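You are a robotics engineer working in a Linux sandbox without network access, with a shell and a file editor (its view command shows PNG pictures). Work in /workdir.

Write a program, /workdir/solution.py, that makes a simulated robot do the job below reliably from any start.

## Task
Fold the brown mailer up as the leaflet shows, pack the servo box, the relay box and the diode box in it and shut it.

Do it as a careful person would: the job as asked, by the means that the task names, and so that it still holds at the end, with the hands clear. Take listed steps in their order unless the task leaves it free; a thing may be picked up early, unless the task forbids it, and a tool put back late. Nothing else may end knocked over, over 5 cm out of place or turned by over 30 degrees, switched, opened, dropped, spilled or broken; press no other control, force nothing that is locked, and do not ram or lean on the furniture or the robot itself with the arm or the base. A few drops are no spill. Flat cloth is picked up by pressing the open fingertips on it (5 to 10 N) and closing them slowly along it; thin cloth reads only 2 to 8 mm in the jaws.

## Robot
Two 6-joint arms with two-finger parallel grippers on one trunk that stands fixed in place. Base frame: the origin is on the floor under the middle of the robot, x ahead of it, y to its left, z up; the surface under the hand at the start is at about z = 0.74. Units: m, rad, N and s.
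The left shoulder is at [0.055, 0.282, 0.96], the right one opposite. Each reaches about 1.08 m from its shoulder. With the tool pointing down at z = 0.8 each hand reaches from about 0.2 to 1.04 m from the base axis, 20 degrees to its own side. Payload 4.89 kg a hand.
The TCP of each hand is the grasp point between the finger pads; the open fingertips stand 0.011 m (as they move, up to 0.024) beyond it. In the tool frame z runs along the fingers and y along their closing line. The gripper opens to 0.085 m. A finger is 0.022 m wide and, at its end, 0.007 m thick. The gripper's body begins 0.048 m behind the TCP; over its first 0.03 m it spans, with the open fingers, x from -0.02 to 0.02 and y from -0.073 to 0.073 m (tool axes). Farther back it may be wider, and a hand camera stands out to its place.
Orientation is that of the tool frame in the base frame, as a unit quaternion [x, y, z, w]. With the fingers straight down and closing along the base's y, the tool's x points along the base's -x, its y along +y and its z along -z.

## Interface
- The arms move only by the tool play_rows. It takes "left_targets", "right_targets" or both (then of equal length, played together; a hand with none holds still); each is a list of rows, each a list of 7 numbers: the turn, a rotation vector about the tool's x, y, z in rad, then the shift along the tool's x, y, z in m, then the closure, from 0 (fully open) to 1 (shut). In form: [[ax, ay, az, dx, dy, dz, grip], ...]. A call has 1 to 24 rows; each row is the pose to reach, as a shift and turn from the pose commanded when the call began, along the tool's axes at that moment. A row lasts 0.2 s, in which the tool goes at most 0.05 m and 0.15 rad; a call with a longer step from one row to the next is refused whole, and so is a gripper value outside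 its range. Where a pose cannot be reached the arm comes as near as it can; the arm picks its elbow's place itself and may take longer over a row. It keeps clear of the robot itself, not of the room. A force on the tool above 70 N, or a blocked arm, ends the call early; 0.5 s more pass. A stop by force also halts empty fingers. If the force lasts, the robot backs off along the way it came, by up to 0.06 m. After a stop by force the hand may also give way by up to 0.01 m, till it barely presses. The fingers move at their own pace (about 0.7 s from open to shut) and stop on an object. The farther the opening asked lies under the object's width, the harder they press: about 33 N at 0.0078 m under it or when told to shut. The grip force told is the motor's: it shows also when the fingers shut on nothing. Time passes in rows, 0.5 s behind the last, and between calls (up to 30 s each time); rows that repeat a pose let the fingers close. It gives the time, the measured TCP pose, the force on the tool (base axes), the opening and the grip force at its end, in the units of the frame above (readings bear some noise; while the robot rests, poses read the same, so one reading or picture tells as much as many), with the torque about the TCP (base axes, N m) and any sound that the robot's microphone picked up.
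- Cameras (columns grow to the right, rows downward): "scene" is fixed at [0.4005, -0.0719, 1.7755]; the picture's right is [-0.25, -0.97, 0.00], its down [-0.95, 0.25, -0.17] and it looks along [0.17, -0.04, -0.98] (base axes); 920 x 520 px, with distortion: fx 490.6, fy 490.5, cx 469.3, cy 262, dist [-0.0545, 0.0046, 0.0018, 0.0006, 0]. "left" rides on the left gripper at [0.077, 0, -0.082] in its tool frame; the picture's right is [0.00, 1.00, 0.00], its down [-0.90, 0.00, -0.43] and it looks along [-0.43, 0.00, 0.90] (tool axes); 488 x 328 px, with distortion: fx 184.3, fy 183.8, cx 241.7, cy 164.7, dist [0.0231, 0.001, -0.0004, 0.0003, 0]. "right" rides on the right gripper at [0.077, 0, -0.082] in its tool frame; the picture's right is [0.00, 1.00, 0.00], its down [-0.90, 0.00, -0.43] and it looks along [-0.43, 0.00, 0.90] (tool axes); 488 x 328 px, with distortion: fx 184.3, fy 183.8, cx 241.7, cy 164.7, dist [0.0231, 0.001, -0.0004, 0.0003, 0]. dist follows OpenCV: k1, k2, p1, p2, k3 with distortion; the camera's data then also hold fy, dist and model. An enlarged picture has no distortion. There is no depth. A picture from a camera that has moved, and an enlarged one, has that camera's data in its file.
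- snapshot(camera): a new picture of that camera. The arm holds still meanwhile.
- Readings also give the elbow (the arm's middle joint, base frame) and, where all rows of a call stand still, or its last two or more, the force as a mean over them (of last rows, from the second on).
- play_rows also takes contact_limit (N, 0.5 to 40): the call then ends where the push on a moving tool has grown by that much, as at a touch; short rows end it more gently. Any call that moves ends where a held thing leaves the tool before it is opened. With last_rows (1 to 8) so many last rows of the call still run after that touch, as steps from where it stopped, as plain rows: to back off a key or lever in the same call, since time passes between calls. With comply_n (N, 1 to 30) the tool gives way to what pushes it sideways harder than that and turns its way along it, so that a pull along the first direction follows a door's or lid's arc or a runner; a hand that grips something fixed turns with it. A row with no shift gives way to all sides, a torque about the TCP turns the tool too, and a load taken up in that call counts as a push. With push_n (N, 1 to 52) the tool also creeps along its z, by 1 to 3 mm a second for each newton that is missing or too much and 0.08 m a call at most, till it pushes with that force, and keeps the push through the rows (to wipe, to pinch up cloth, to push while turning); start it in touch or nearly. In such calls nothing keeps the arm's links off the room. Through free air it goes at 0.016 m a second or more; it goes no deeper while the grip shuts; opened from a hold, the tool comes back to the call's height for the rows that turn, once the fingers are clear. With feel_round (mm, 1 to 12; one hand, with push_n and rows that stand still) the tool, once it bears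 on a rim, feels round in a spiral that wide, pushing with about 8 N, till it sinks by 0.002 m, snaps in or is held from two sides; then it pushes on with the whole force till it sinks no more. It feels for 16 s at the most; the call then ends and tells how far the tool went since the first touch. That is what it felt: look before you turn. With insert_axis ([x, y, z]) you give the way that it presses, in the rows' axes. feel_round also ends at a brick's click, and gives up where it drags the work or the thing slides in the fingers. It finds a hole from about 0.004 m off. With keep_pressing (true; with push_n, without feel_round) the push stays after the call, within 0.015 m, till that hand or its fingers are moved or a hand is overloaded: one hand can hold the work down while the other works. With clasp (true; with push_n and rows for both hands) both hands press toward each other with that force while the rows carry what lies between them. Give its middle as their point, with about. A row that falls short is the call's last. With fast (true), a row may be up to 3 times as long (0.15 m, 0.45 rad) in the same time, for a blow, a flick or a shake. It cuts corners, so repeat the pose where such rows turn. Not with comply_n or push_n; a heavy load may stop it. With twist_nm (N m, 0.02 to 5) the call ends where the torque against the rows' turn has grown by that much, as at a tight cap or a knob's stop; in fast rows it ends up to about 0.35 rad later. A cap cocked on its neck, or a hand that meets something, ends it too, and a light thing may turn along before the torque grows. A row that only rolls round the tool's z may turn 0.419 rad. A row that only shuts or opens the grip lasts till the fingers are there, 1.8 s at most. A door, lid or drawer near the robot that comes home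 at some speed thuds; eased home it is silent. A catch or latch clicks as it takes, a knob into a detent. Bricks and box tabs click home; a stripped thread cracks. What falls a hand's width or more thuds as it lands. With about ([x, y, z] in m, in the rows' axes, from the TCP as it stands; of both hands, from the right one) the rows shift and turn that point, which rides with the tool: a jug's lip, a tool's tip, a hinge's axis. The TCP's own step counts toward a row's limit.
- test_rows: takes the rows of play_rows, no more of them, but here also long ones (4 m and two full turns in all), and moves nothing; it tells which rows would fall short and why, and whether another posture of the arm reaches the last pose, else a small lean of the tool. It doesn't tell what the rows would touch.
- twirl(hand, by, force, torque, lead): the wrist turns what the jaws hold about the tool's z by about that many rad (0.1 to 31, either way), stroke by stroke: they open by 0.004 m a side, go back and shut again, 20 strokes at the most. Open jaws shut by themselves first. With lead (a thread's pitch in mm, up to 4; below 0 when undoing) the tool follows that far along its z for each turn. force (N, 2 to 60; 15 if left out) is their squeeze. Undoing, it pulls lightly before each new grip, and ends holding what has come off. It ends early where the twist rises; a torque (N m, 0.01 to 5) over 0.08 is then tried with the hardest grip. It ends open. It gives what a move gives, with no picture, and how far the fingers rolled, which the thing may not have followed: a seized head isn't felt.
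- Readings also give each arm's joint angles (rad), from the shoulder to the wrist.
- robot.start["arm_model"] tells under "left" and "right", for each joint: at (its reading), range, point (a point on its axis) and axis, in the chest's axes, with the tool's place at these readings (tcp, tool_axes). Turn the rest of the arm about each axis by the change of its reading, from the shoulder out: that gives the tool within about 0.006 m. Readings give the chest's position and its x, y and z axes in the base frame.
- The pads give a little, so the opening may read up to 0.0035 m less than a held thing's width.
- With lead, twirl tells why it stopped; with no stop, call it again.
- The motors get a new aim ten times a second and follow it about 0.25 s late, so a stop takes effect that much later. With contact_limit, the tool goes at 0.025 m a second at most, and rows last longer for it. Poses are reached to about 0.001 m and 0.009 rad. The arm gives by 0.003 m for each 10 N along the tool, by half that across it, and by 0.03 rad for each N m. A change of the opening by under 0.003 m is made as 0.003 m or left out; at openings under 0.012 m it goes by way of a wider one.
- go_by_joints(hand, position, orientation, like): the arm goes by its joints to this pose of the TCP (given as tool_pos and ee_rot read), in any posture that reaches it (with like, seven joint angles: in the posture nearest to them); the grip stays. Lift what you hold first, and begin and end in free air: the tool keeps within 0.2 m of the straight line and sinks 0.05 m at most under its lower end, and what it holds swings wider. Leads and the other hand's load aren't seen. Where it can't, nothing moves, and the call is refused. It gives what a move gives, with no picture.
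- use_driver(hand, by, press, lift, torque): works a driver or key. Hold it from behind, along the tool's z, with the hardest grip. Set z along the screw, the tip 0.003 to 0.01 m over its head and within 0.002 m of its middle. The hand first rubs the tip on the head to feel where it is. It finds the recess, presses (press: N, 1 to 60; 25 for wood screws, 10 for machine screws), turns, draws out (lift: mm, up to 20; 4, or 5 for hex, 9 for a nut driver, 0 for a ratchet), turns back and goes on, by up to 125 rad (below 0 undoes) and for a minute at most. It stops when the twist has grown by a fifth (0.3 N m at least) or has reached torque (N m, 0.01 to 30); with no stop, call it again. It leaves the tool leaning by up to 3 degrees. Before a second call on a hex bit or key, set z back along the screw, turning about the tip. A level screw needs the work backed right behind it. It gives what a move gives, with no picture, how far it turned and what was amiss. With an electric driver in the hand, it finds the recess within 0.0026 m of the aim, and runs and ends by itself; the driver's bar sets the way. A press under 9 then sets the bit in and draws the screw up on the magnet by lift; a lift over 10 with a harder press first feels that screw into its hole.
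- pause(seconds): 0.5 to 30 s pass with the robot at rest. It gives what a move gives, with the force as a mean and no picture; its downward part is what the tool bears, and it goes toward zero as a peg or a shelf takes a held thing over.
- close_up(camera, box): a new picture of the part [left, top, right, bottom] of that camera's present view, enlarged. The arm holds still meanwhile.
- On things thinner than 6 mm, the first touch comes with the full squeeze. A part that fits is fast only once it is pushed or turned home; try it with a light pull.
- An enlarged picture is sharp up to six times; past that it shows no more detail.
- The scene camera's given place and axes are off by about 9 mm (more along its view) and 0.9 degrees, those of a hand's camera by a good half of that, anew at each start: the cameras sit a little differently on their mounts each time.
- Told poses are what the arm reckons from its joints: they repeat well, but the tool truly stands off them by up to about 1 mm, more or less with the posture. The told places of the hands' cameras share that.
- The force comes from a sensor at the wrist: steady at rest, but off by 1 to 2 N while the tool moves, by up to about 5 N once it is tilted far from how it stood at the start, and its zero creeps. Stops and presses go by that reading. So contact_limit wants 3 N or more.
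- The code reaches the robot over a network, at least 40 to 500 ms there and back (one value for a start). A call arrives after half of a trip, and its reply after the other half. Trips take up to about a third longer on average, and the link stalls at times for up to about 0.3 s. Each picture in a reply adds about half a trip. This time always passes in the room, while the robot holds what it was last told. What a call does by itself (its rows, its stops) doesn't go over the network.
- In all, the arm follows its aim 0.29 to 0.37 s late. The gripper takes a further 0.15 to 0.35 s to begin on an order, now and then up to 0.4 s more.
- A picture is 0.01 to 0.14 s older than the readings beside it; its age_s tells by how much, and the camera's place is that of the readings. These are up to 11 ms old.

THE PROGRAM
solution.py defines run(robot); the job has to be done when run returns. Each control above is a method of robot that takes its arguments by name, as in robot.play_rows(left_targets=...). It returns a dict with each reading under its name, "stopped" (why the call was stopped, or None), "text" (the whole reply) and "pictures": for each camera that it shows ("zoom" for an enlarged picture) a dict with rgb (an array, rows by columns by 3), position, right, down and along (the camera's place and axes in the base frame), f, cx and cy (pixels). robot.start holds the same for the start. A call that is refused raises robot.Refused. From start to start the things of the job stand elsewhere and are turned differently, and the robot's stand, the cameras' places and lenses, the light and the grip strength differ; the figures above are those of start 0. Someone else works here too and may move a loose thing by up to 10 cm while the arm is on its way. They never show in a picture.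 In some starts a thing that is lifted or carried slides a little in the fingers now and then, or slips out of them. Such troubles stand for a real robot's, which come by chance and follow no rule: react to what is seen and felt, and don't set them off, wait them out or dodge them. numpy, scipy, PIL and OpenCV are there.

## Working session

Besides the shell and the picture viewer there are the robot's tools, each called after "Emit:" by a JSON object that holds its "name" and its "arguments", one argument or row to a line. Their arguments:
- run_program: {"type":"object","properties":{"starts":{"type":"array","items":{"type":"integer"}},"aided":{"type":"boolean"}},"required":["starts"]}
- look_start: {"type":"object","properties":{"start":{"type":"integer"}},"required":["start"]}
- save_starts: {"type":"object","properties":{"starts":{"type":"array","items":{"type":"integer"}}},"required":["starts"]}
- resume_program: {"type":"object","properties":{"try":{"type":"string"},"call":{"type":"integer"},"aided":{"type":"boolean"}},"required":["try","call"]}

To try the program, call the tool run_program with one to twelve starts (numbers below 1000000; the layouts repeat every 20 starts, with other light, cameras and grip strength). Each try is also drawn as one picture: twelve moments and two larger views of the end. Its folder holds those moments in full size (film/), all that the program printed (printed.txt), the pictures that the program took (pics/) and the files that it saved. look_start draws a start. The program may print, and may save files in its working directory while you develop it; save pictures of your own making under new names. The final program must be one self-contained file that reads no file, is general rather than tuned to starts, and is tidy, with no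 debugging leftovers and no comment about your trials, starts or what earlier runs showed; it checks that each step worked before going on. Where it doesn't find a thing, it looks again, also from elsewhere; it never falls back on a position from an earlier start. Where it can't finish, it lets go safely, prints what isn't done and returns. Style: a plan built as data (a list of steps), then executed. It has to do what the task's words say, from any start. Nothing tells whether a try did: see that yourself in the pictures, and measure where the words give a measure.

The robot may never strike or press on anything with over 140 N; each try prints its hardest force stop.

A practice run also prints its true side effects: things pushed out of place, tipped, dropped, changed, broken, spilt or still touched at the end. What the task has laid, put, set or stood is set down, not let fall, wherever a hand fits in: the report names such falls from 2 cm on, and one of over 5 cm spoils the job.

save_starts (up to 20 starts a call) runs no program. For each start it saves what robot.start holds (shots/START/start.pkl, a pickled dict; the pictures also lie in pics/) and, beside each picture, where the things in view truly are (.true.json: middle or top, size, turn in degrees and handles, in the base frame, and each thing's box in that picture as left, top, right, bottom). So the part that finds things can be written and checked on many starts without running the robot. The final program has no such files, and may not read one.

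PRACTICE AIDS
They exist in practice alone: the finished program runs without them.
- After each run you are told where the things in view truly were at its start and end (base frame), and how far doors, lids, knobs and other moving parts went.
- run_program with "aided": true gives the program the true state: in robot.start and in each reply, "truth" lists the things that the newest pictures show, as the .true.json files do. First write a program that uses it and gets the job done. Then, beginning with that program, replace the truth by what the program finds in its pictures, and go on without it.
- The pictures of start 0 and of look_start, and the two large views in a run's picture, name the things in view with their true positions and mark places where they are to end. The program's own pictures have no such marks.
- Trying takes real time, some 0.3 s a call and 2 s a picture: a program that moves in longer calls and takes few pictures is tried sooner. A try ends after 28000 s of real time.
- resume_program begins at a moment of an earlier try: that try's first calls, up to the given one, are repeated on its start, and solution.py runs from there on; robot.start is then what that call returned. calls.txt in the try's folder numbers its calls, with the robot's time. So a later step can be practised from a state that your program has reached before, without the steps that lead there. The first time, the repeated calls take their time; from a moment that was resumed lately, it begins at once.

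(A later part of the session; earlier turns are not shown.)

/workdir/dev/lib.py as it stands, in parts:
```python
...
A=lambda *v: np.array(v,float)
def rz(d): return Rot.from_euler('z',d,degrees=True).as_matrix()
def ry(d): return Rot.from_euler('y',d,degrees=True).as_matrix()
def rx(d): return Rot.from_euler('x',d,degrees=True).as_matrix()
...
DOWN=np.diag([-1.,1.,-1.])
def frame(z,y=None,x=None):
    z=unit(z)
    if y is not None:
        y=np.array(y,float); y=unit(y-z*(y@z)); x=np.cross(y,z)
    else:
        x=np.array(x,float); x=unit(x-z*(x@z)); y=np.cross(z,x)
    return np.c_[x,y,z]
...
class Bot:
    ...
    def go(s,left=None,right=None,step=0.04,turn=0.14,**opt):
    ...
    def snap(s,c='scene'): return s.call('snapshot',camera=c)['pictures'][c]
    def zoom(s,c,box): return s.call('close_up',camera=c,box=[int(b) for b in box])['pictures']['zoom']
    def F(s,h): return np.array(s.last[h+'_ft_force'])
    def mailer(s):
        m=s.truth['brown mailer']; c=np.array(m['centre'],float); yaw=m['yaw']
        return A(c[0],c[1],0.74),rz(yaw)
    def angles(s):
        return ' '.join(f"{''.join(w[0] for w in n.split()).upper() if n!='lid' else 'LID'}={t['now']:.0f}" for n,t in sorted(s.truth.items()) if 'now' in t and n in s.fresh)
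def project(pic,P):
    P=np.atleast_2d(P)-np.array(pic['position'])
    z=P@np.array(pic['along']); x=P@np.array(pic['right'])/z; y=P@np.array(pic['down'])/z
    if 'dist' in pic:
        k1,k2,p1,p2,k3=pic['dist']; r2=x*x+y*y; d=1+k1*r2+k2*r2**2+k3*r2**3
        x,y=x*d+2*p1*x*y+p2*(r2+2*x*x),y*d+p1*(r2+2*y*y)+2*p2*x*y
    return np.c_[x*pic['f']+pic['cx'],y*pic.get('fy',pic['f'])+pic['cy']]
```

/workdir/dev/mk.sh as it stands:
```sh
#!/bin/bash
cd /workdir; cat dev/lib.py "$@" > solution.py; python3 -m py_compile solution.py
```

View /workdir/v/a.png

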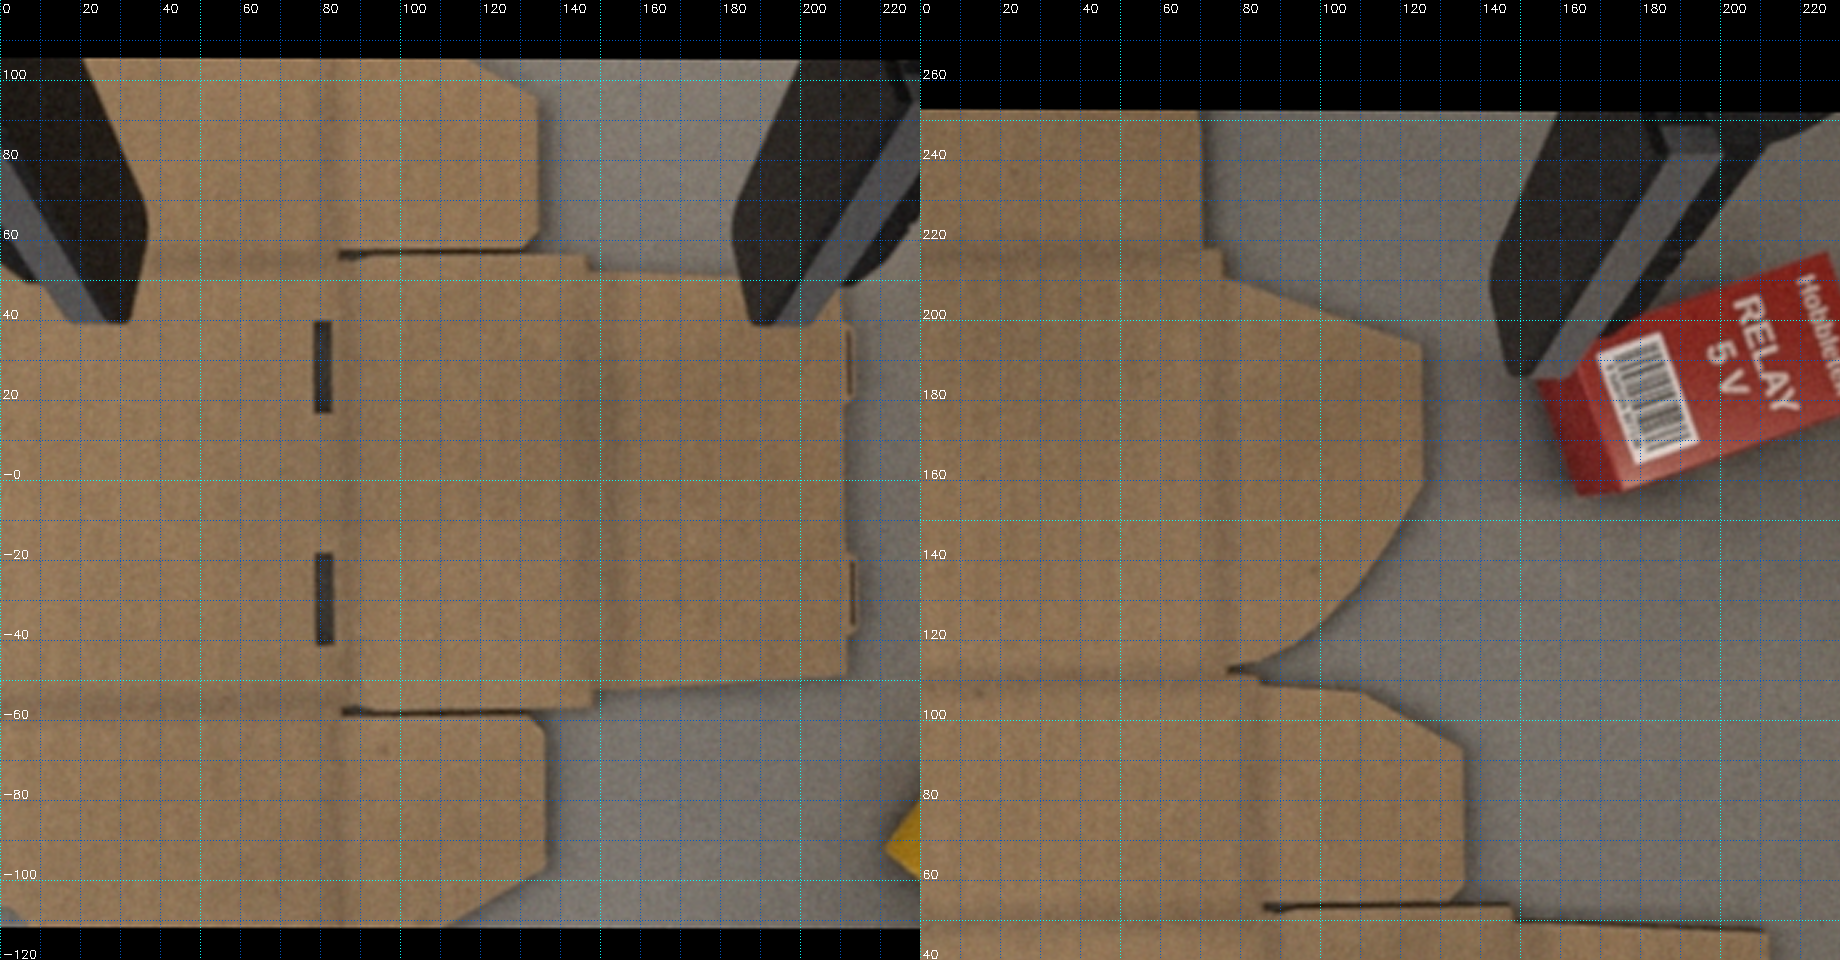

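View /workdir/v/b.png

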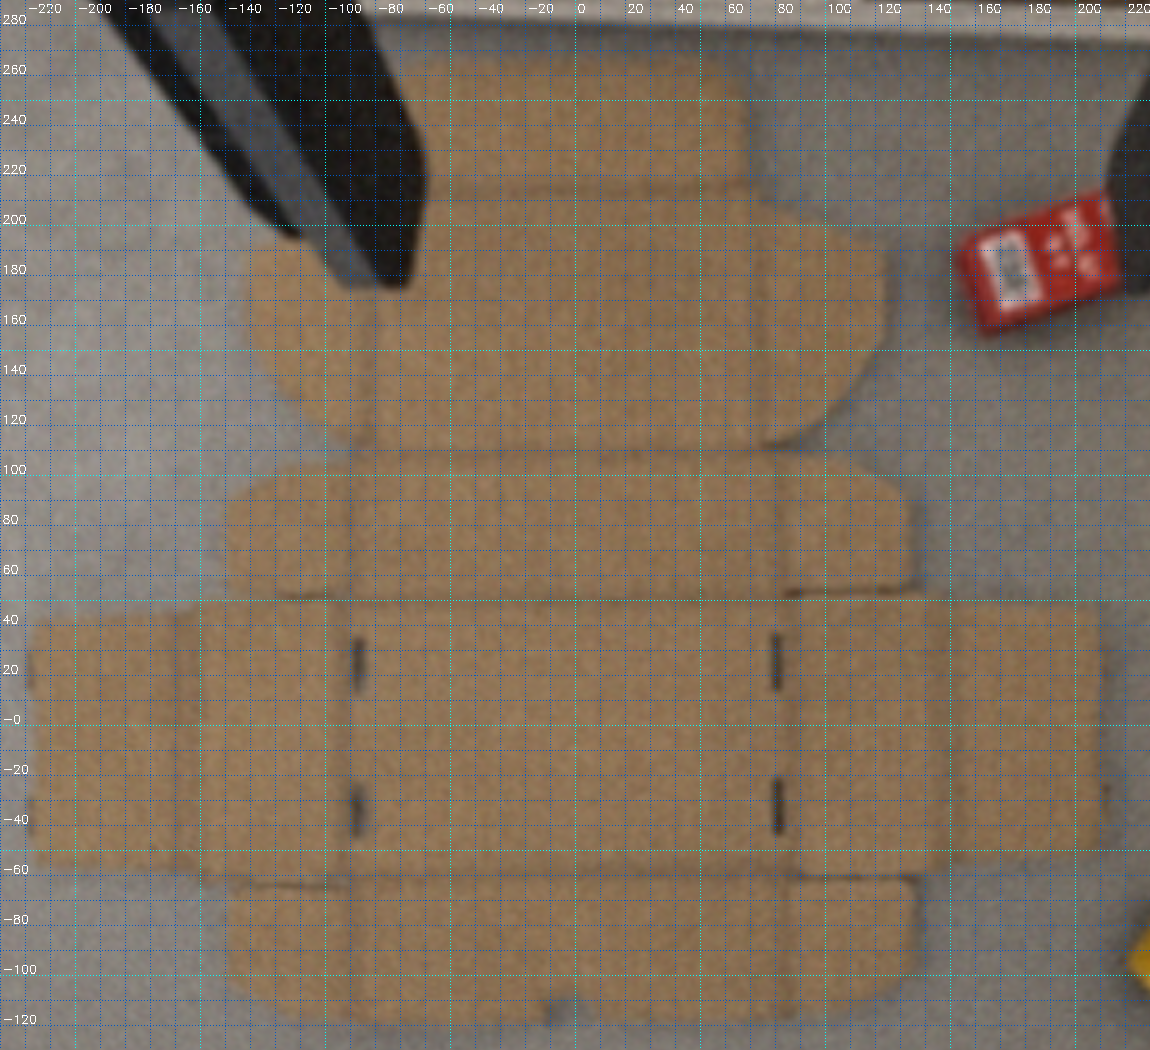

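```bash
cd /workdir; cat >> dev/lib.py <<'E'
class Arm:
    def __init__(s,start,h):
        m=start['arm_model'][h]; s.q0=np.array(m['at']); s.rng=np.array(m['range']); s.P=np.array(m['point'])+A(*start['chest position']); s.W=np.array(m['axis'],float)
        s.tcp=np.array(m['tcp'])+A(*start['chest position']); s.R=np.array(m['tool_axes']).T
        u,_,v=np.linalg.svd(s.R); s.R=u@v; s.idx=[0,1,3,4,5,6]
    def fk(s,q):
        R=np.eye(3); t=np.zeros(3); pts=[]; axs=[]
        for i in s.idx:
            w=s.W[i]/np.linalg.norm(s.W[i]); pts.append(R@s.P[i]+t); axs.append(R@w)
            Ri=cv2.Rodrigues(w*(q[i]-s.q0[i]))[0]; t=t+R@(s.P[i]-Ri@s.P[i]); R=R@Ri
        return R@s.tcp+t,R@s.R,np.array(pts),np.array(axs)
    def ik(s,p,R,q=None):
        q=np.array(s.q0 if q is None else q,float)
        for _ in range(60):
            p1,R1,pts,axs=s.fk(q); e=np.r_[p-p1,0.3*cv2.Rodrigues(R@R1.T)[0].ravel()]
            if np.linalg.norm(e)<2e-4: return q,True
            J=np.r_[np.cross(axs,p1-pts).T,0.3*axs.T]; dq=J.T@np.linalg.solve(J@J.T+1e-4*np.eye(6),e)
            q[s.idx]+=dq*min(1,0.3/np.abs(dq).max()); q=np.clip(q,s.rng[:,0],s.rng[:,1])
        return q,False
E
cat > dev/e2.py <<'E'
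def run(robot):
    b=Bot(robot); c,M=b.mailer(); b.verbose=False
    W=lambda x,y,z: c+M@A(x,y,z)/1000
    TIP=0.024
    # left: hold the base
    RL=M@ry(-35)@rz(90)@DOWN     # leaning to the mailer's left
    print('RL z',RL[:,2],'x',RL[:,0])
    tip=W(-40,0,3); pL=tip-RL[:,2]*TIP
    RR=M@rz(90)@DOWN@rz(90)
    RR=M@rz(0)@DOWN
    print('RR z',RR[:,2],'x',RR[:,0])
    RR=M@rz(180)@DOWN
    print('RR z',RR[:,2],'x',RR[:,0])
    pR=W(40,-111.5-7-6,0)+A(0,0,TIP)
    b.go(left=[(pL+A(0,0,.1),RL,1),(pL+A(0,0,.02),RL,1)],right=[(pR+A(0,0,.1),RR,1),(pR+A(0,0,.012),RR,1)])
    print(b.meas['left'][0]-pL,b.meas['right'][0]-pR,b.F('left'),b.F('right'))
    r=b.go(left=[(pL-A(0,0,.01),)],contact_limit=8,step=.002); print('L',b.meas['left'][0]-pL,b.F('left'))
    r=b.go(left=[b.cmd['left'],b.cmd['left'],b.cmd['left']],push_n=15,keep_pressing=True); print('L',b.meas['left'][0]-pL,b.F('left')); print(r['text'])
    r=b.go(right=[(pR-A(0,0,.01),)],contact_limit=3,step=.001); print('R',b.meas['right'][0]-pR,b.F('right')); print(r['text'])
    zt=b.meas['right'][0][2]
    for dz in (0,.0003,.0006,.001):
        p=b.cmd['right'][0].copy(); p[2]=zt+dz
        b.go(right=[(p,),(p,),(p,)]); print(dz,b.meas['right'][0]-pR,b.F('right'))
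    z=p[2]
    for y in range(3,-4,-1):
        p=W(40,-111.5-7-y,0); p[2]=z
        b.go(right=[(p,),(p,),(p,)]); print(y,M.T@(b.meas['right'][0]-c),M.T@b.F('right'),M.T@b.F('left'))
        if (M.T@b.F('right'))[1]<-5: break
    for h in range(2,22,3):
        p=W(40,-111.5-7-y+h*h/115,0); p[2]=z+h/1000
        b.go(right=[(p,),(p,),(p,)]); print(h,M.T@(b.meas['right'][0]-c),M.T@b.F('right'),M.T@b.F('left'))
    b.snap('left'); print(b.angles()); b.snap('right'); print(b.angles()); b.snap('scene'); print(b.angles())
E
dev/mk.sh dev/e2.py
```

```text
(no output)
```

Emit:
{"name": "run_program", "arguments": {
  "starts": [3],
  "aided": true
}}

```text
start 3: the program ran to its end; ended at 38 s after 25 calls; force stops 0; side effects: mailer is still touched; picture: runs/004_start3/film.png
truly, at the start (base frame, m): brown mailer middle [0.519, -0.023, 0.741], turned -105.0 degrees; servo box middle [0.54, 0.261, 0.75], turned 112.0 degrees; brown mailer inside top [0.523, -0.024, 0.743], turned -105.0 degrees; relay box middle [0.566, -0.235, 0.75], turned -51.0 degrees; diode box middle [0.762, -0.288, 0.752], turned -53.0 degrees; brown mailer left inner wall middle [0.566, 0.152, 0.741], turned to 0.0 degrees (shut 90.0, open 0.0); brown mailer left wall top middle [0.558, 0.122, 0.741], turned to 0.0 degrees (shut 90.0, open 0.0); brown mailer left back ear middle [0.626, 0.061, 0.741], turned to 0.0 degrees (shut 90.0, open 0.0); brown mailer left outer wall middle [0.55, 0.09, 0.741], turned to -0.0 degrees (shut 90.0, open 0.0); brown mailer left lid wing middle [0.704, 0.029, 0.741], turned to 0.0 degrees (shut 90.0, open 0.0); brown mailer left front ear middle [0.469, 0.103, 0.741], turned to -0.0 degrees (shut 90.0, open 0.0); brown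 mailer right inner wall middle [0.472, -0.198, 0.741], turned to 0.0 degrees (shut 90.0, open 0.0); brown mailer right wall top middle [0.48, -0.168, 0.741], turned to 0.0 degrees (shut 90.0, open 0.0); brown mailer right back ear middle [0.569, -0.149, 0.741], turned to 0.0 degrees (shut 90.0, open 0.0); brown mailer right outer wall middle [0.488, -0.136, 0.741], turned to -0.0 degrees (shut 90.0, open 0.0); brown mailer back wall middle [0.599, -0.045, 0.741], turned to -0.0 degrees (shut 90.0, open 0.0)
truly, at the end (base frame, m): brown mailer middle [0.519, -0.026, 0.741], turned -105.0 degrees; brown mailer inside top [0.523, -0.027, 0.743], turned -105.0 degrees; relay box middle [0.566, -0.235, 0.75], turned -51.0 degrees; diode box middle [0.762, -0.288, 0.752], turned -53.0 degrees; brown mailer front wall middle [0.44, -0.004, 0.741], turned to 0.0 degrees (shut 90.0, open 0.0); brown mailer left outer wall middle [0.55, 0.088, 0.741], turned to 0.0 degrees (shut 90.0, open 0.0); brown mailer right front ear middle [0.412, -0.109, 0.742], turned to 0.0 degrees (shut 90.0, open 0.0); brown mailer left wall top middle [0.558, 0.119, 0.742], turned to -0.0 degrees (shut 90.0, open 0.0); brown mailer left front ear middle [0.469, 0.101, 0.742], turned to 0.0 degrees (shut 90.0, open 0.0); brown mailer back wall middle [0.6, -0.047, 0.741], turned to 0.0 degrees (shut 90.0, open 0.0); brown mailer left back ear middle [0.626, 0.058, 0.741], turned to 0.0 degrees (shut 90.0, open 0.0); brown mailer left inner wall middle [0.567, 0.15, 0.742], turned to -0.0 degrees (shut 90.0, open 0.0); brown mailer right outer wall middle [0.489, -0.139, 0.742], turned to 0.0 degrees (shut 90.0, open 0.0); brown mailer right wall top middle [0.48, -0.17, 0.742], turned to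 0.0 degrees (shut 90.0, open 0.0); brown mailer left lid wing middle [0.704, 0.026, 0.741], turned to 0.0 degrees (shut 90.0, open 0.0); brown mailer lid middle [0.678, -0.068, 0.742], turned to -0.0 degrees (shut 90.0, open 0.0)
truly, parts that move: brown mailer left inner wall turns from 90 (shut) to 0 (open) degrees: 0 at the start, 0 to 0 on the way, -0 at the end; brown mailer left wall top turns from 90 (shut) to 0 (open) degrees: 0 at the start, 0 to 0 on the way, -0 at the end; brown mailer left back ear turns from 90 (shut) to 0 (open) degrees: 0 at the start, 0 to 0 on the way, 0 at the end; brown mailer left outer wall turns from 90 (shut) to 0 (open) degrees: -0 at the start, -0 to -0 on the way, 0 at the end; brown mailer left lid wing turns from 90 (shut) to 0 (open) degrees: 0 at the start, 0 to 0 on the way, 0 at the end; brown mailer left front ear turns from 90 (shut) to 0 (open) degrees: -0 at the start, -0 to -0 on the way, 0 at the end; brown mailer right inner wall turns from 90 (shut) to 0 (open) degrees: 0 at the start, 0 to 0 on the way, 0 at the end; brown mailer right wall top turns from 90 (shut) to 0 (open) degrees: 0 at the start, 0 to 0 on the way, 0 at the end
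s: [0.533, 0.0274, 0.7637]
left_ee_rot: [0.124, 0.945, -0.3, -0.038]
left_ft_force: [-0.3, 5.7, 13.2]
left_still pressing with: 15
left_ft_torque: [-0.05, -0.08, 0.12]
left_gripper_width: 0.0
left_finger_force: 19.1
left_joint angles: [0.232, 0.642, 0.0, 1.965, 2.592, 0.956, -0.033]
left_elbow: [0.3061, 0.3549, 1.3001]
right_tool_pos: [0.3877, -0.0288, 0.7639]
right_ee_rot: [-0.609, 0.793, 0.0, 0.0]
right_ft_force: [-0.7, 0.1, 0.5]
right_ft_torque: [-0.01, -0.09, 0.0]
right_gripper_width: 0.0
right_finger_force: 20.0
right_joint angles: [0.607, 0.461, 0.0, 2.135, 2.595, 1.571, -0.703]
right_elbow: [0.2109, -0.306, 1.3408]
right joints allow a turn about the tool's z of: [3.665, -2.269]
chest position: [-0.0002, -0.0, 0.96]
chest axes: [[1.0, 0.0, 0.0002], [0.0, 1.0, -0.0001], [-0.0002, 0.0001, 1.0]]
stopped in row 14 (right hand): the force on the tool changed by as much as was asked; the commanded pose now lies on the row's line, as far along as the tool got
0 [-0.0006  0.0006  0.0001] [-0.5  0.3  0.5]
0.0003 [-0.0006  0.0006  0.    ] [-0.5  0.4  0.5]
0.0006 [-0.0007  0.0006  0.    ] [-0.6  0.3  0.4]
0.001 [-0.0008  0.0008  0.0011] [-0.3  0.4  0.2]
3 [ 0.0398 -0.1219  0.0253] [-0.5726 -0.5675  0.5   ] [-5.704  -2.6672 13.9   ]
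2 [ 0.0405 -0.1208  0.0254] [-0.8106 -0.8384  0.2   ] [-5.3694 -2.3705 13.9   ]
1 [ 0.0406 -0.1193  0.0245] [-0.3725 -0.928   0.3   ] [-5.2728 -2.3446 13.6   ]
0 [ 0.0402 -0.1185  0.0246] [-0.483  -0.1294  0.7   ] [-5.0797 -2.2928 13.7   ]
-1 [ 0.0406 -0.1171  0.0249] [-0.25   -0.9987  0.    ] [-5.0279 -2.486  13.8   ]
-2 [ 0.04   -0.1167  0.0251] [-0.5966 -2.0234  0.5   ] [-4.8347 -2.4343 13.6   ]
-3 [ 0.0405 -0.1155  0.0262] [-1.2469 -2.3011  2.1   ] [-4.764  -2.3118 13.7   ]
2 [ 0.0405 -0.1157  0.0265] [-0.8624 -0.6452 -0.3   ] [-4.6674 -2.2859 13.8   ]
5 [ 0.0399 -0.1153  0.0298] [-0.6054 -0.0587 -0.4   ] [-4.5967 -2.1634 13.6   ]
8 [ 0.0398 -0.1152  0.0326] [-0.5796 -0.1553 -0.3   ] [-4.281  -2.1824 15.9   ]
11 [ 0.0406 -0.1146  0.036 ] [-1.1591 -0.3106 -0.4   ] [-4.3776 -2.2083 16.    ]
14 [ 0.0401 -0.1138  0.0392] [-1.1073 -0.5038 -0.4   ] [-4.3069 -2.0858 16.2   ]
17 [ 0.0404 -0.1128  0.0422] [-0.6572  0.1345 -0.2   ] [-4.0878 -2.1306 16.    ]
20 [ 0.0398 -0.1122  0.0454] [-0.702  -0.0846 -1.    ] [-3.8688 -2.1754 15.9   ]
BW=0 FW=0 LBE=0 LFE=0 LIW=-0 LLW=0 LOW=0 LWT=-0 RFE=0 ROW=0 RWT=0
BW=0 FW=0 LBE=0 LFE=0 LIW=-0 LLW=0 LOW=0 LWT=-0 RFE=0 ROW=0 RWT=0
BW=0 FW=0 LBE=0 LFE=0 LIW=-0 LLW=0 LOW=0 LWT=-0 LID=-0 RFE=0 ROW=0 RWT=0
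```

```bash
cd /workdir; cat > dev/e3.py <<'E'
def run(robot):
    b=Bot(robot); b.verbose=False
    # the left camera looks level at the right hand
    pR=A(.5,-.1,1.0)
    for name,RR in (('side',DOWN@rz(90)),('front',DOWN)):
        d=A(0,-1,0)
        RL=frame(d,x=(0,0,1))@ry(25.5)
        cam=pR+A(0,.33,.04); pL=cam-RL@A(.077,0,-.082)
        b.go(left=[(pL,RL,0)],right=[(pR,RR,0)])
        for g in ((0,.5,1) if name=='side' else (1,)):
            b.go(right=[(pR,RR,g)]); b.go(right=[(pR,RR,g)]*3); print(name,g,b.last['right_gripper_width'],b.meas['right'],b.meas['left'])
            pic=b.snap('left'); u,v=project(pic,pR+A(0,0,.03))[0]
            b.zoom('left',[u-66,v-44,u+66,v+44])
            if g==1:
                u,v=project(pic,pR+A(0,0,0))[0]
                b.zoom('left',[u-40,v-27,u+40,v+27])
E
dev/mk.sh dev/e3.py
```

```text
(no output)
```

Emit:
{"name": "run_program", "arguments": {
  "starts": [3]
}}

```text
start 3: the program ran to its end; ended at 22 s after 20 calls; force stops 0; side effects: none; picture: runs/005_start3/film.png
truly, at the start (base frame, m): brown mailer middle [0.519, -0.023, 0.741], turned -105.0 degrees; servo box middle [0.54, 0.261, 0.75], turned 112.0 degrees; brown mailer inside top [0.523, -0.024, 0.743], turned -105.0 degrees; relay box middle [0.566, -0.235, 0.75], turned -51.0 degrees; diode box middle [0.762, -0.288, 0.752], turned -53.0 degrees; brown mailer left inner wall middle [0.566, 0.152, 0.741], turned to 0.0 degrees (shut 90.0, open 0.0); brown mailer left wall top middle [0.558, 0.122, 0.741], turned to 0.0 degrees (shut 90.0, open 0.0); brown mailer left back ear middle [0.626, 0.061, 0.741], turned to 0.0 degrees (shut 90.0, open 0.0); brown mailer left outer wall middle [0.55, 0.09,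 0.741], turned to -0.0 degrees (shut 90.0, open 0.0); brown mailer left lid wing middle [0.704, 0.029, 0.741], turned to 0.0 degrees (shut 90.0, open 0.0); brown mailer left front ear middle [0.469, 0.103, 0.741], turned to -0.0 degrees (shut 90.0, open 0.0); brown mailer right inner wall middle [0.472, -0.198, 0.741], turned to 0.0 degrees (shut 90.0, open 0.0); brown mailer right wall top middle [0.48, -0.168, 0.741], turned to 0.0 degrees (shut 90.0, open 0.0); brown mailer right back ear middle [0.569, -0.149, 0.741], turned to 0.0 degrees (shut 90.0, open 0.0); brown mailer right outer wall middle [0.488, -0.136, 0.741], turned to -0.0 degrees (shut 90.0, open 0.0); brown mailer back wall middle [0.599, -0.045, 0.741], turned to -0.0 degrees (shut 90.0, open 0.0)
truly, at the end (base frame, m): brown mailer middle [0.519, -0.023, 0.741], turned -105.0 degrees; servo box middle [0.54, 0.261, 0.75], turned 112.0 degrees; brown mailer inside top [0.523, -0.024, 0.743], turned -105.0 degrees; relay box middle [0.566, -0.235, 0.75], turned -51.0 degrees; diode box middle [0.762, -0.288, 0.752], turned -53.0 degrees; brown mailer right outer wall middle [0.488, -0.136, 0.741], turned to -0.0 degrees (shut 90.0, open 0.0); brown mailer left front ear middle [0.469, 0.103, 0.741], turned to -0.0 degrees (shut 90.0, open 0.0); brown mailer right wall top middle [0.48, -0.168, 0.741], turned to 0.0 degrees (shut 90.0, open 0.0); brown mailer left wall top middle [0.558, 0.122, 0.741], turned to 0.0 degrees (shut 90.0, open 0.0); brown mailer left outer wall middle [0.55, 0.09, 0.741], turned to -0.0 degrees (shut 90.0, open 0.0); brown mailer right back ear middle [0.569, -0.149, 0.741], turned to 0.0 degrees (shut 90.0, open 0.0); brown mailer right front ear middle [0.412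, -0.107, 0.741], turned to -0.0 degrees (shut 90.0, open 0.0); brown mailer left inner wall middle [0.566, 0.152, 0.741], turned to 0.0 degrees (shut 90.0, open 0.0); brown mailer right inner wall middle [0.472, -0.198, 0.741], turned to 0.0 degrees (shut 90.0, open 0.0); brown mailer back wall middle [0.599, -0.045, 0.741], turned to -0.0 degrees (shut 90.0, open 0.0); brown mailer front wall middle [0.439, -0.001, 0.741], turned to 0.0 degrees (shut 90.0, open 0.0)
truly, parts that move: brown mailer left inner wall turns from 90 (shut) to 0 (open) degrees: 0 at the start, 0 to 0 on the way, 0 at the end; brown mailer left wall top turns from 90 (shut) to 0 (open) degrees: 0 at the start, 0 to 0 on the way, 0 at the end; brown mailer left back ear turns from 90 (shut) to 0 (open) degrees: 0 at the start, 0 to 0 on the way, 0 at the end; brown mailer left outer wall turns from 90 (shut) to 0 (open) degrees: -0 at the start, -0 to -0 on the way, -0 at the end; brown mailer left lid wing turns from 90 (shut) to 0 (open) degrees: 0 at the start, 0 to 0 on the way, 0 at the end; brown mailer left front ear turns from 90 (shut) to 0 (open) degrees: -0 at the start, -0 to -0 on the way, -0 at the end; brown mailer right inner wall turns from 90 (shut) to 0 (open) degrees: 0 at the start, 0 to 0 on the way, 0 at the end; brown mailer right wall top turns from 90 (shut) to 0 (open) degrees: 0 at the start, 0 to 0 on the way, 0 at the end
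side 0 0.0851 (array([ 0.5002, -0.0992,  1.    ]), array([[ 0.    ,  1.    , -0.0028],
       [ 1.    ,  0.    ,  0.    ],
       [ 0.    , -0.0028, -1.    ]])) (array([0.5003, 0.123 , 1.0059]), array([[ 0.0008, -1.    ,  0.0012],
       [ 0.4301, -0.0008, -0.9028],
       [ 0.9028,  0.0012,  0.4301]]))
side 0.5 0.0429 (array([ 0.5002, -0.0992,  1.    ]), array([[ 0.    ,  1.    , -0.0028],
       [ 1.    ,  0.    ,  0.    ],
       [ 0.    , -0.0028, -1.    ]])) (array([0.5003, 0.123 , 1.0059]), array([[ 0.0008, -1.    ,  0.0012],
       [ 0.4301, -0.0008, -0.9028],
       [ 0.9028,  0.0012,  0.4301]]))
side 1 0.0 (array([ 0.5002, -0.0992,  1.    ]), array([[ 0.    ,  1.    , -0.0028],
       [ 1.    ,  0.    ,  0.    ],
       [ 0.    , -0.0028, -1.    ]])) (array([0.5003, 0.123 , 1.0059]), array([[ 0.0008, -1.    ,  0.0012],
       [ 0.4301, -0.0008, -0.9028],
       [ 0.9028,  0.0012,  0.4301]]))
front 1 0.0 (array([ 0.5002, -0.0991,  1.0002]), array([[-1.,  0.,  0.],
       [ 0.,  1.,  0.],
       [ 0.,  0., -1.]])) (array([0.5003, 0.123 , 1.0059]), array([[ 0.0008, -1.    ,  0.0012],
       [ 0.4301, -0.0008, -0.9028],
       [ 0.9028,  0.0012,  0.4301]]))
```

```bash
cd /workdir; cat > dev/mont.py <<'E'
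import sys,glob
from PIL import Image, ImageDraw
# usage: mont.py out cols scale files...
out,cols,sc=sys.argv[1],int(sys.argv[2]),float(sys.argv[3])
fs=sys.argv[4:]
ims=[Image.open(f).convert('RGB') for f in fs]
w=int(max(i.size[0] for i in ims)*sc); h=int(max(i.size[1] for i in ims)*sc)
W=Image.new('RGB',(w*cols,h*((len(ims)+cols-1)//cols)))
for k,(f,i) in enumerate(zip(fs,ims)):
    s=min(w/i.size[0],h/i.size[1]); i=i.resize((int(i.size[0]*s),int(i.size[1]*s)),Image.LANCZOS)
    ImageDraw.Draw(i).text((4,4),f.split('/')[-1],fill=(255,255,0))
    W.paste(i,((k%cols)*w,(k//cols)*h))
W.save(out)
E
python3 dev/mont.py v/a.png 3 1.25 runs/005_start3/pics/*zoom.png
```

```text
(no output)
```

View /workdir/v/a.png

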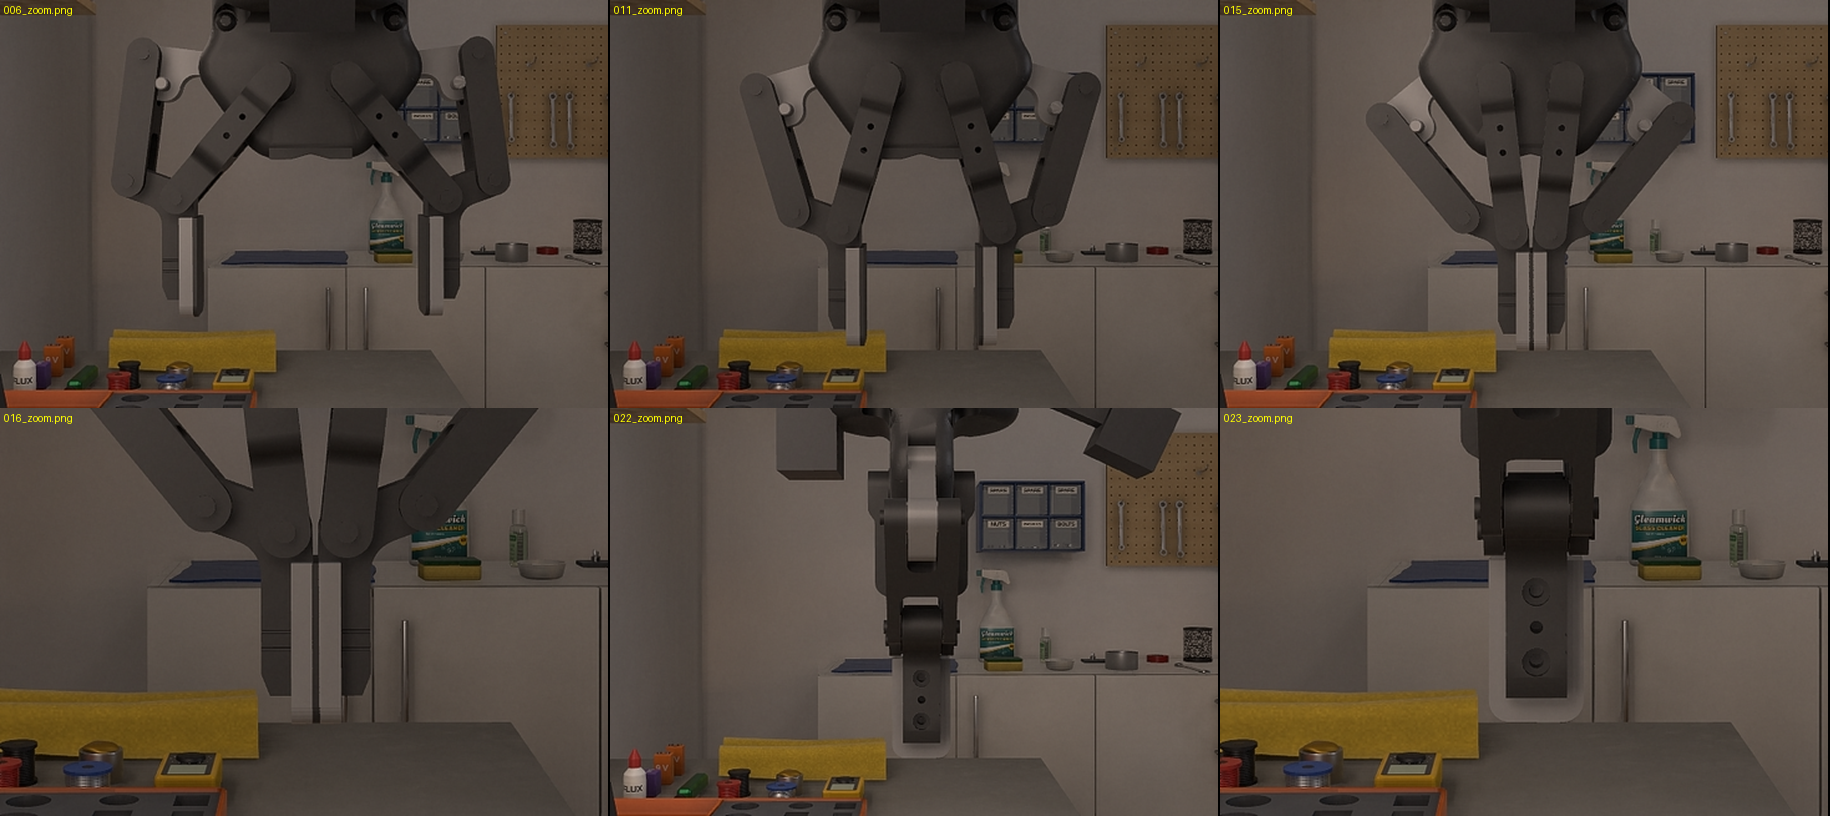

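```bash
cd /workdir; cat >> dev/lib.py <<'E'
def tipz(w):
    # how far the fingertips stand beyond the TCP at this opening
    return 0.024-0.0572+np.sqrt(0.0572**2-np.clip(w/2-0.0062,-1,1)**2)+0.0003
E
cat > dev/e2.py <<'E'
def run(robot):
    b=Bot(robot); c,M=b.mailer(); b.verbose=False
    W=lambda x,y,z: c+M@A(x,y,z)/1000
    TIP=0.024
    RL=M@ry(-35)@rz(90)@DOWN     # leaning to the mailer's left
    tip=W(-45,0,3); pL=tip-RL[:,2]*TIP
    b.go(left=[(pL+A(0,0,.1),RL,1),(pL+A(0,0,.012),RL,1)])
    r=b.go(left=[(pL-A(0,0,.01),)],contact_limit=12,step=.002); print('L',b.meas['left'][0]-pL,b.F('left'))
    b.go(left=[(b.cmd['left'][0]-A(0,0,.002),)]); print('L',b.meas['left'][0]-pL,b.F('left'))
    for name,g,tilt in (('closed',1,0),('open3',0,4),('closed12',1,12),('open12',0,12)):
        RR=M@rx(tilt)@rz(180)@DOWN
        ydir=RR[:,1]*np.sign(RR[:,1]@M[:,1])
        w=0.085*(1-g)
        lead=RR[:,2]*tipz(w)+ydir*(0.006 if g==1 else -w/2)   # leading corner from the TCP
        P=lambda y,z: W(40,y,z)-lead
        rep=lambda tag: print(name,tag,(M.T@(b.meas['right'][0]+lead-c))*1000,M.T@b.F('right'),M.T@b.F('left'))
        b.go(right=[(P(-118,40),RR,g),(P(-118,6),RR,g)])
        b.go(right=[(P(-118,-6),)],contact_limit=3,step=.001); rep('touch')
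        z=(b.meas['right'][0]+lead-c)[2]*1000
        b.go(right=[(P(-118,z),)]*3); rep('rest')
        b.go(right=[(P(-106,z),)],contact_limit=5,step=.001); rep('edge')
        y=(M.T@(b.meas['right'][0]+lead-c))[1]*1000-0
        y+=1
        b.go(right=[(P(y,z),)]*3); rep('push')
        for h in (2,4,8,12,16):
            b.go(right=[(P(y+h*h/115,z+h),)]*3); rep(h)
        b.snap('left'); print(b.angles())
        b.go(right=[(P(-122,z+h),),(P(-122,40),)])
E
dev/mk.sh dev/e2.py
```

```text
(no output)
```

Emit:
{"name": "run_program", "arguments": {
  "starts": [3],
  "aided": true
}}

```text
start 3: the program ran to its end; ended at 82 s after 51 calls; force stops 0; side effects: mailer is still touched; picture: runs/006_start3/film.png
truly, at the start (base frame, m): brown mailer middle [0.519, -0.023, 0.741], turned -105.0 degrees; servo box middle [0.54, 0.261, 0.75], turned 112.0 degrees; brown mailer inside top [0.523, -0.024, 0.743], turned -105.0 degrees; relay box middle [0.566, -0.235, 0.75], turned -51.0 degrees; diode box middle [0.762, -0.288, 0.752], turned -53.0 degrees; brown mailer left inner wall middle [0.566, 0.152, 0.741], turned to 0.0 degrees (shut 90.0, open 0.0); brown mailer left wall top middle [0.558, 0.122, 0.741], turned to 0.0 degrees (shut 90.0, open 0.0); brown mailer left back ear middle [0.626, 0.061, 0.741], turned to 0.0 degrees (shut 90.0, open 0.0); brown mailer left outer wall middle [0.55, 0.09, 0.741], turned to -0.0 degrees (shut 90.0, open 0.0); brown mailer left lid wing middle [0.704, 0.029, 0.741], turned to 0.0 degrees (shut 90.0, open 0.0); brown mailer left front ear middle [0.469, 0.103, 0.741], turned to -0.0 degrees (shut 90.0, open 0.0); brown mailer right inner wall middle [0.472, -0.198, 0.741], turned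 to 0.0 degrees (shut 90.0, open 0.0); brown mailer right wall top middle [0.48, -0.168, 0.741], turned to 0.0 degrees (shut 90.0, open 0.0); brown mailer right back ear middle [0.569, -0.149, 0.741], turned to 0.0 degrees (shut 90.0, open 0.0); brown mailer right outer wall middle [0.488, -0.136, 0.741], turned to -0.0 degrees (shut 90.0, open 0.0); brown mailer back wall middle [0.599, -0.045, 0.741], turned to -0.0 degrees (shut 90.0, open 0.0)
truly, at the end (base frame, m): brown mailer middle [0.525, -0.024, 0.741], turned -103.0 degrees; brown mailer inside top [0.529, -0.025, 0.743], turned -103.0 degrees; relay box middle [0.566, -0.235, 0.75], turned -51.0 degrees; diode box middle [0.762, -0.288, 0.752], turned -53.0 degrees; brown mailer left outer wall middle [0.552, 0.091, 0.742], turned to 0.0 degrees (shut 90.0, open 0.0); brown mailer front wall middle [0.444, -0.005, 0.742], turned to 0.5 degrees (shut 90.0, open 0.0); brown mailer right front ear middle [0.42, -0.111, 0.742], turned to 0.0 degrees (shut 90.0, open 0.0); brown mailer left wall top middle [0.559, 0.122, 0.742], turned to -0.0 degrees (shut 90.0, open 0.0); brown mailer left front ear middle [0.47, 0.101, 0.742], turned to 0.0 degrees (shut 90.0, open 0.0); brown mailer left back ear middle [0.629, 0.063, 0.742], turned to 0.0 degrees (shut 90.0, open 0.0); brown mailer back wall middle [0.606, -0.043, 0.742], turned to 0.0 degrees (shut 90.0, open 0.0); brown mailer left inner wall middle [0.566, 0.153, 0.742], turned to -0.0 degrees (shut 90.0, open 0.0); brown mailer right outer wall middle [0.498, -0.138, 0.741], turned to -0.0 degrees (shut 90.0, open 0.0); brown mailer right wall top middle [0.49, -0.17, 0.741], turned to -0.0 degrees (shut 90.0, open 0.0); brown mailer left lid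 wing middle [0.708, 0.034, 0.742], turned to 0.0 degrees (shut 90.0, open 0.0); brown mailer right inner wall middle [0.483, -0.201, 0.741], turned to 0.0 degrees (shut 90.0, open 0.0)
truly, parts that move: brown mailer left inner wall turns from 90 (shut) to 0 (open) degrees: 0 at the start, 0 to 0 on the way, -0 at the end; brown mailer left wall top turns from 90 (shut) to 0 (open) degrees: 0 at the start, 0 to 0 on the way, -0 at the end; brown mailer left back ear turns from 90 (shut) to 0 (open) degrees: 0 at the start, 0 to 0 on the way, 0 at the end; brown mailer left outer wall turns from 90 (shut) to 0 (open) degrees: -0 at the start, -0 to -0 on the way, 0 at the end; brown mailer left lid wing turns from 90 (shut) to 0 (open) degrees: 0 at the start, 0 to 0 on the way, 0 at the end; brown mailer left front ear turns from 90 (shut) to 0 (open) degrees: -0 at the start, -0 to -0 on the way, 0 at the end; brown mailer right inner wall turns from 90 (shut) to 0 (open) degrees: 0 at the start, 0 to 0 on the way, 0 at the end; brown mailer right wall top turns from 90 (shut) to 0 (open) degrees: 0 at the start, 0 to 0 on the way, -0 at the end
2 -0.1363 -0.1   ] [-0.9382 -1.9078  1.6   ]
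open3 12 [  39.8525 -104.9516   12.0571] [-0.1673 -0.1484  0.3   ] [-0.9123 -2.0044  1.6   ]
open3 16 [  39.5748 -104.3014   15.5571] [ 0.2191 -0.0448 -0.3   ] [-1.0089 -2.0303  1.6   ]
BW=-0 FW=0 LBE=0 LFE=0 LIW=-0 LOW=0 LWT=-0 RFE=0 RIW=0 ROW=-0 RWT=-0
   STOP 29 stopped in row 6 (right hand): the force on the tool changed by as much as was asked; the commanded pose now lies on the row's line, as far along as the tool got
closed12 touch [  39.9893 -118.2996    2.1081] [0.1863 0.464  1.2   ] [-0.7381 -2.2683  1.5   ]
closed12 rest [  39.9893 -118.2996    2.1081] [0.1932 0.0518 1.    ] [-0.6674 -2.1458  1.3   ]
closed12 edge [  40.2263 -106.434     2.2081] [-0.495  -0.8573  0.4   ] [-0.7381 -2.2683  1.6   ]
closed12 push [  39.8191 -105.3008    2.2081] [-0.6692 -0.5934  1.    ] [-0.7898 -2.0751  1.4   ]
closed12 2 [  39.8968 -105.5905    3.9081] [-0.3277 -0.709   0.3   ] [-0.7122 -2.3649  1.4   ]
closed12 4 [  39.7484 -105.4232    5.9081] [-0.947   0.0568  0.5   ] [-0.8347 -2.2942  1.3   ]
closed12 8 [  40.0192 -105.6613   10.2081] [-0.5467 -0.6641  0.4   ] [-0.7381 -2.2683  1.5   ]
closed12 12 [  39.4637 -104.3607   13.2081] [-0.5347  0.0638  0.1   ] [-0.7191 -1.9527  1.4   ]
closed12 16 [  39.662  -103.1688   17.6081] [ 0.0587 -0.6054 -0.1   ] [-0.7381 -2.2683  1.4   ]
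BW=-0 FW=0 LBE=0 LFE=0 LIW=-0 LLW=0 LOW=0 LWT=-0 RFE=0 ROW=-0 RWT=-0
   STOP 41 stopped in row 8 (right hand): the force on the tool changed by as much as was asked; the commanded pose now lies on the row's line, as far along as the tool got
open12 touch [  39.8901 -117.773     0.505 ] [-0.464   0.1863  1.6   ] [-0.3776 -2.0682  1.4   ]
open12 rest [  39.9159 -117.8696    0.505 ] [-0.3864 -0.1035  1.3   ] [-0.6225 -1.9268  1.8   ]
open12 edge [  40.2634 -106.8025    0.705 ] [-0.0638 -0.5347  0.4   ] [-0.6674 -2.1458  1.5   ]
open12 push [  40.1668 -106.8284    0.805 ] [ 0.1812 -0.6761  0.7   ] [-0.6932 -2.0492  1.6   ]
open12 2 [  39.6182 -105.9401    2.605 ] [-0.0827 -0.8504  0.    ] [-0.5708 -2.12    1.7   ]
open12 4 [  39.5923 -105.8435    4.705 ] [-0.7279  0.012   0.2   ] [-0.7191 -1.9527  1.7   ]
open12 8 [  39.6182 -105.9401    8.105 ] [-0.1484  0.1673  0.1   ] [-0.6674 -2.1458  1.5   ]
open12 12 [  39.9579 -104.5033   12.305 ] [-0.0259  0.0966  0.    ] [-0.5966 -2.0234  1.7   ]
open12 16 [  40.1321 -104.7671   16.205 ] [ 0.3415 -0.1155  0.1   ] [-0.7191 -1.9527  1.7   ]
BW=-0 FW=0 LBE=0 LFE=0 LIW=-0 LOW=0 LWT=-0 RFE=0 RIW=0 ROW=-0 RWT=-0
```

```bash
cd /workdir; cat $(ls -d runs/*|tail -1)/printed.txt
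```

```text
   STOP 2 stopped in row 9 (left hand): the force on the tool changed by as much as was asked; the commanded pose now lies on the row's line, as far along as the tool got
L [ 0.0003 -0.0001  0.0021] [-2.1  1.2  4.2]
L [ 0.0003 -0.0001  0.0016] [-3.2  1.5  8.4]
   STOP 5 stopped in row 8 (right hand): the force on the tool changed by as much as was asked; the commanded pose now lies on the row's line, as far along as the tool got
closed touch [  40.151  -118.3451   -0.263 ] [-0.3018 -0.8056  0.7   ] [-0.3069 -1.9457  3.2   ]
closed rest [  39.4351 -117.6052   -0.063 ] [-0.0897 -0.4381  0.5   ] [-0.3586 -1.7525  3.3   ]
closed edge [  39.441  -106.4226    0.237 ] [-0.5897 -2.4356  0.    ] [-1.9956 -1.0524  3.    ]
closed push [  39.9808 -105.3462    0.337 ] [-0.7709 -1.7595  0.    ] [-1.2418 -1.161   3.    ]
closed 2 [  39.9291 -105.153     1.837 ] [-0.7658 -0.6193 -0.4   ] [-1.3643 -1.0903  3.1   ]
closed 4 [  40.0515 -105.2238    4.037 ] [-0.8176 -0.4261 -0.7   ] [-1.0486 -1.1092  3.    ]
closed 8 [  39.4581 -104.5545    7.837 ] [-0.6503 -0.2778 -0.6   ] [-1.0935 -1.3283  3.    ]
closed 12 [  39.3925 -103.5369   11.837 ] [-0.2639 -0.1742 -0.3   ] [-1.4091 -1.3093  3.    ]
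closed 16 [  39.8237 -103.2143   15.737 ] [-0.3277 -0.709  -0.6   ] [-1.0676 -1.4249  3.2   ]
BW=0 FW=0 LBE=0 LFE=0 LIW=-0 LLW=0 LOW=0 LWT=-0 RFE=0 ROW=0 RWT=-0
   STOP 17 stopped in row 9 (right hand): the force on the tool changed by as much as was asked; the commanded pose now lies on the row's line, as far along as the tool got
open3 touch [  39.4551 -117.3779    0.1571] [-0.5347  0.0638  1.8   ] [-0.8485 -1.4697  1.8   ]
open3 rest [  39.695  -118.6595    0.2571] [-0.6572  0.1345  1.1   ] [-0.9641 -1.8112  1.7   ]
open3 edge [  40.1063 -107.0577    0.0571] [-1.0486 -1.1092  0.    ] [-0.9123 -2.0044  1.4   ]
open3 push [  40.1063 -107.0577    0.1571] [-0.9331 -0.7677  0.1   ] [-1.0089 -2.0303  1.6   ]
open3 2 [  39.8216 -105.9952    2.1571] [-0.3725 -0.928  -0.3   ] [-0.8864 -2.101   1.5   ]
open3 4 [  39.4352 -106.0987    4.1571] [-0.94   -0.3554  0.1   ] [-0.8157 -1.9785  1.5   ]
open3 8 [  39.4352 -106.0987    8.0571] [-0.8952 -0.1363 -0.1   ] [-0.9382 -1.9078  1.6   ]
open3 12 [  39.8525 -104.9516   12.0571] [-0.1673 -0.1484  0.3   ] [-0.9123 -2.0044  1.6   ]
open3 16 [  39.5748 -104.3014   15.5571] [ 0.2191 -0.0448 -0.3   ] [-1.0089 -2.0303  1.6   ]
BW=-0 FW=0 LBE=0 LFE=0 LIW=-0 LOW=0 LWT=-0 RFE=0 RIW=0 ROW=-0 RWT=-0
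   STOP 29 stopped in row 6 (right hand): the force on the tool changed by as much as was asked; the commanded pose now lies on the row's line, as far along as the tool got
closed12 touch [  39.9893 -118.2996    2.1081] [0.1863 0.464  1.2   ] [-0.7381 -2.2683  1.5   ]
closed12 rest [  39.9893 -118.2996    2.1081] [0.1932 0.0518 1.    ] [-0.6674 -2.1458  1.3   ]
closed12 edge [  40.2263 -106.434     2.2081] [-0.495  -0.8573  0.4   ] [-0.7381 -2.2683  1.6   ]
closed12 push [  39.8191 -105.3008    2.2081] [-0.6692 -0.5934  1.    ] [-0.7898 -2.0751  1.4   ]
closed12 2 [  39.8968 -105.5905    3.9081] [-0.3277 -0.709   0.3   ] [-0.7122 -2.3649  1.4   ]
closed12 4 [  39.7484 -105.4232    5.9081] [-0.947   0.0568  0.5   ] [-0.8347 -2.2942  1.3   ]
closed12 8 [  40.0192 -105.6613   10.2081] [-0.5467 -0.6641  0.4   ] [-0.7381 -2.2683  1.5   ]
closed12 12 [  39.4637 -104.3607   13.2081] [-0.5347  0.0638  0.1   ] [-0.7191 -1.9527  1.4   ]
closed12 16 [  39.662  -103.1688   17.6081] [ 0.0587 -0.6054 -0.1   ] [-0.7381 -2.2683  1.4   ]
BW=-0 FW=0 LBE=0 LFE=0 LIW=-0 LLW=0 LOW=0 LWT=-0 RFE=0 ROW=-0 RWT=-0
   STOP 41 stopped in row 8 (right hand): the force on the tool changed by as much as was asked; the commanded pose now lies on the row's line, as far along as the tool got
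open12 touch [  39.8901 -117.773     0.505 ] [-0.464   0.1863  1.6   ] [-0.3776 -2.0682  1.4   ]
open12 rest [  39.9159 -117.8696    0.505 ] [-0.3864 -0.1035  1.3   ] [-0.6225 -1.9268  1.8   ]
open12 edge [  40.2634 -106.8025    0.705 ] [-0.0638 -0.5347  0.4   ] [-0.6674 -2.1458  1.5   ]
open12 push [  40.1668 -106.8284    0.805 ] [ 0.1812 -0.6761  0.7   ] [-0.6932 -2.0492  1.6   ]
open12 2 [  39.6182 -105.9401    2.605 ] [-0.0827 -0.8504  0.    ] [-0.5708 -2.12    1.7   ]
open12 4 [  39.5923 -105.8435    4.705 ] [-0.7279  0.012   0.2   ] [-0.7191 -1.9527  1.7   ]
open12 8 [  39.6182 -105.9401    8.105 ] [-0.1484  0.1673  0.1   ] [-0.6674 -2.1458  1.5   ]
open12 12 [  39.9579 -104.5033   12.305 ] [-0.0259  0.0966  0.    ] [-0.5966 -2.0234  1.7   ]
open12 16 [  40.1321 -104.7671   16.205 ] [ 0.3415 -0.1155  0.1   ] [-0.7191 -1.9527  1.7   ]
BW=-0 FW=0 LBE=0 LFE=0 LIW=-0 LOW=0 LWT=-0 RFE=0 RIW=0 ROW=-0 RWT=-0
```

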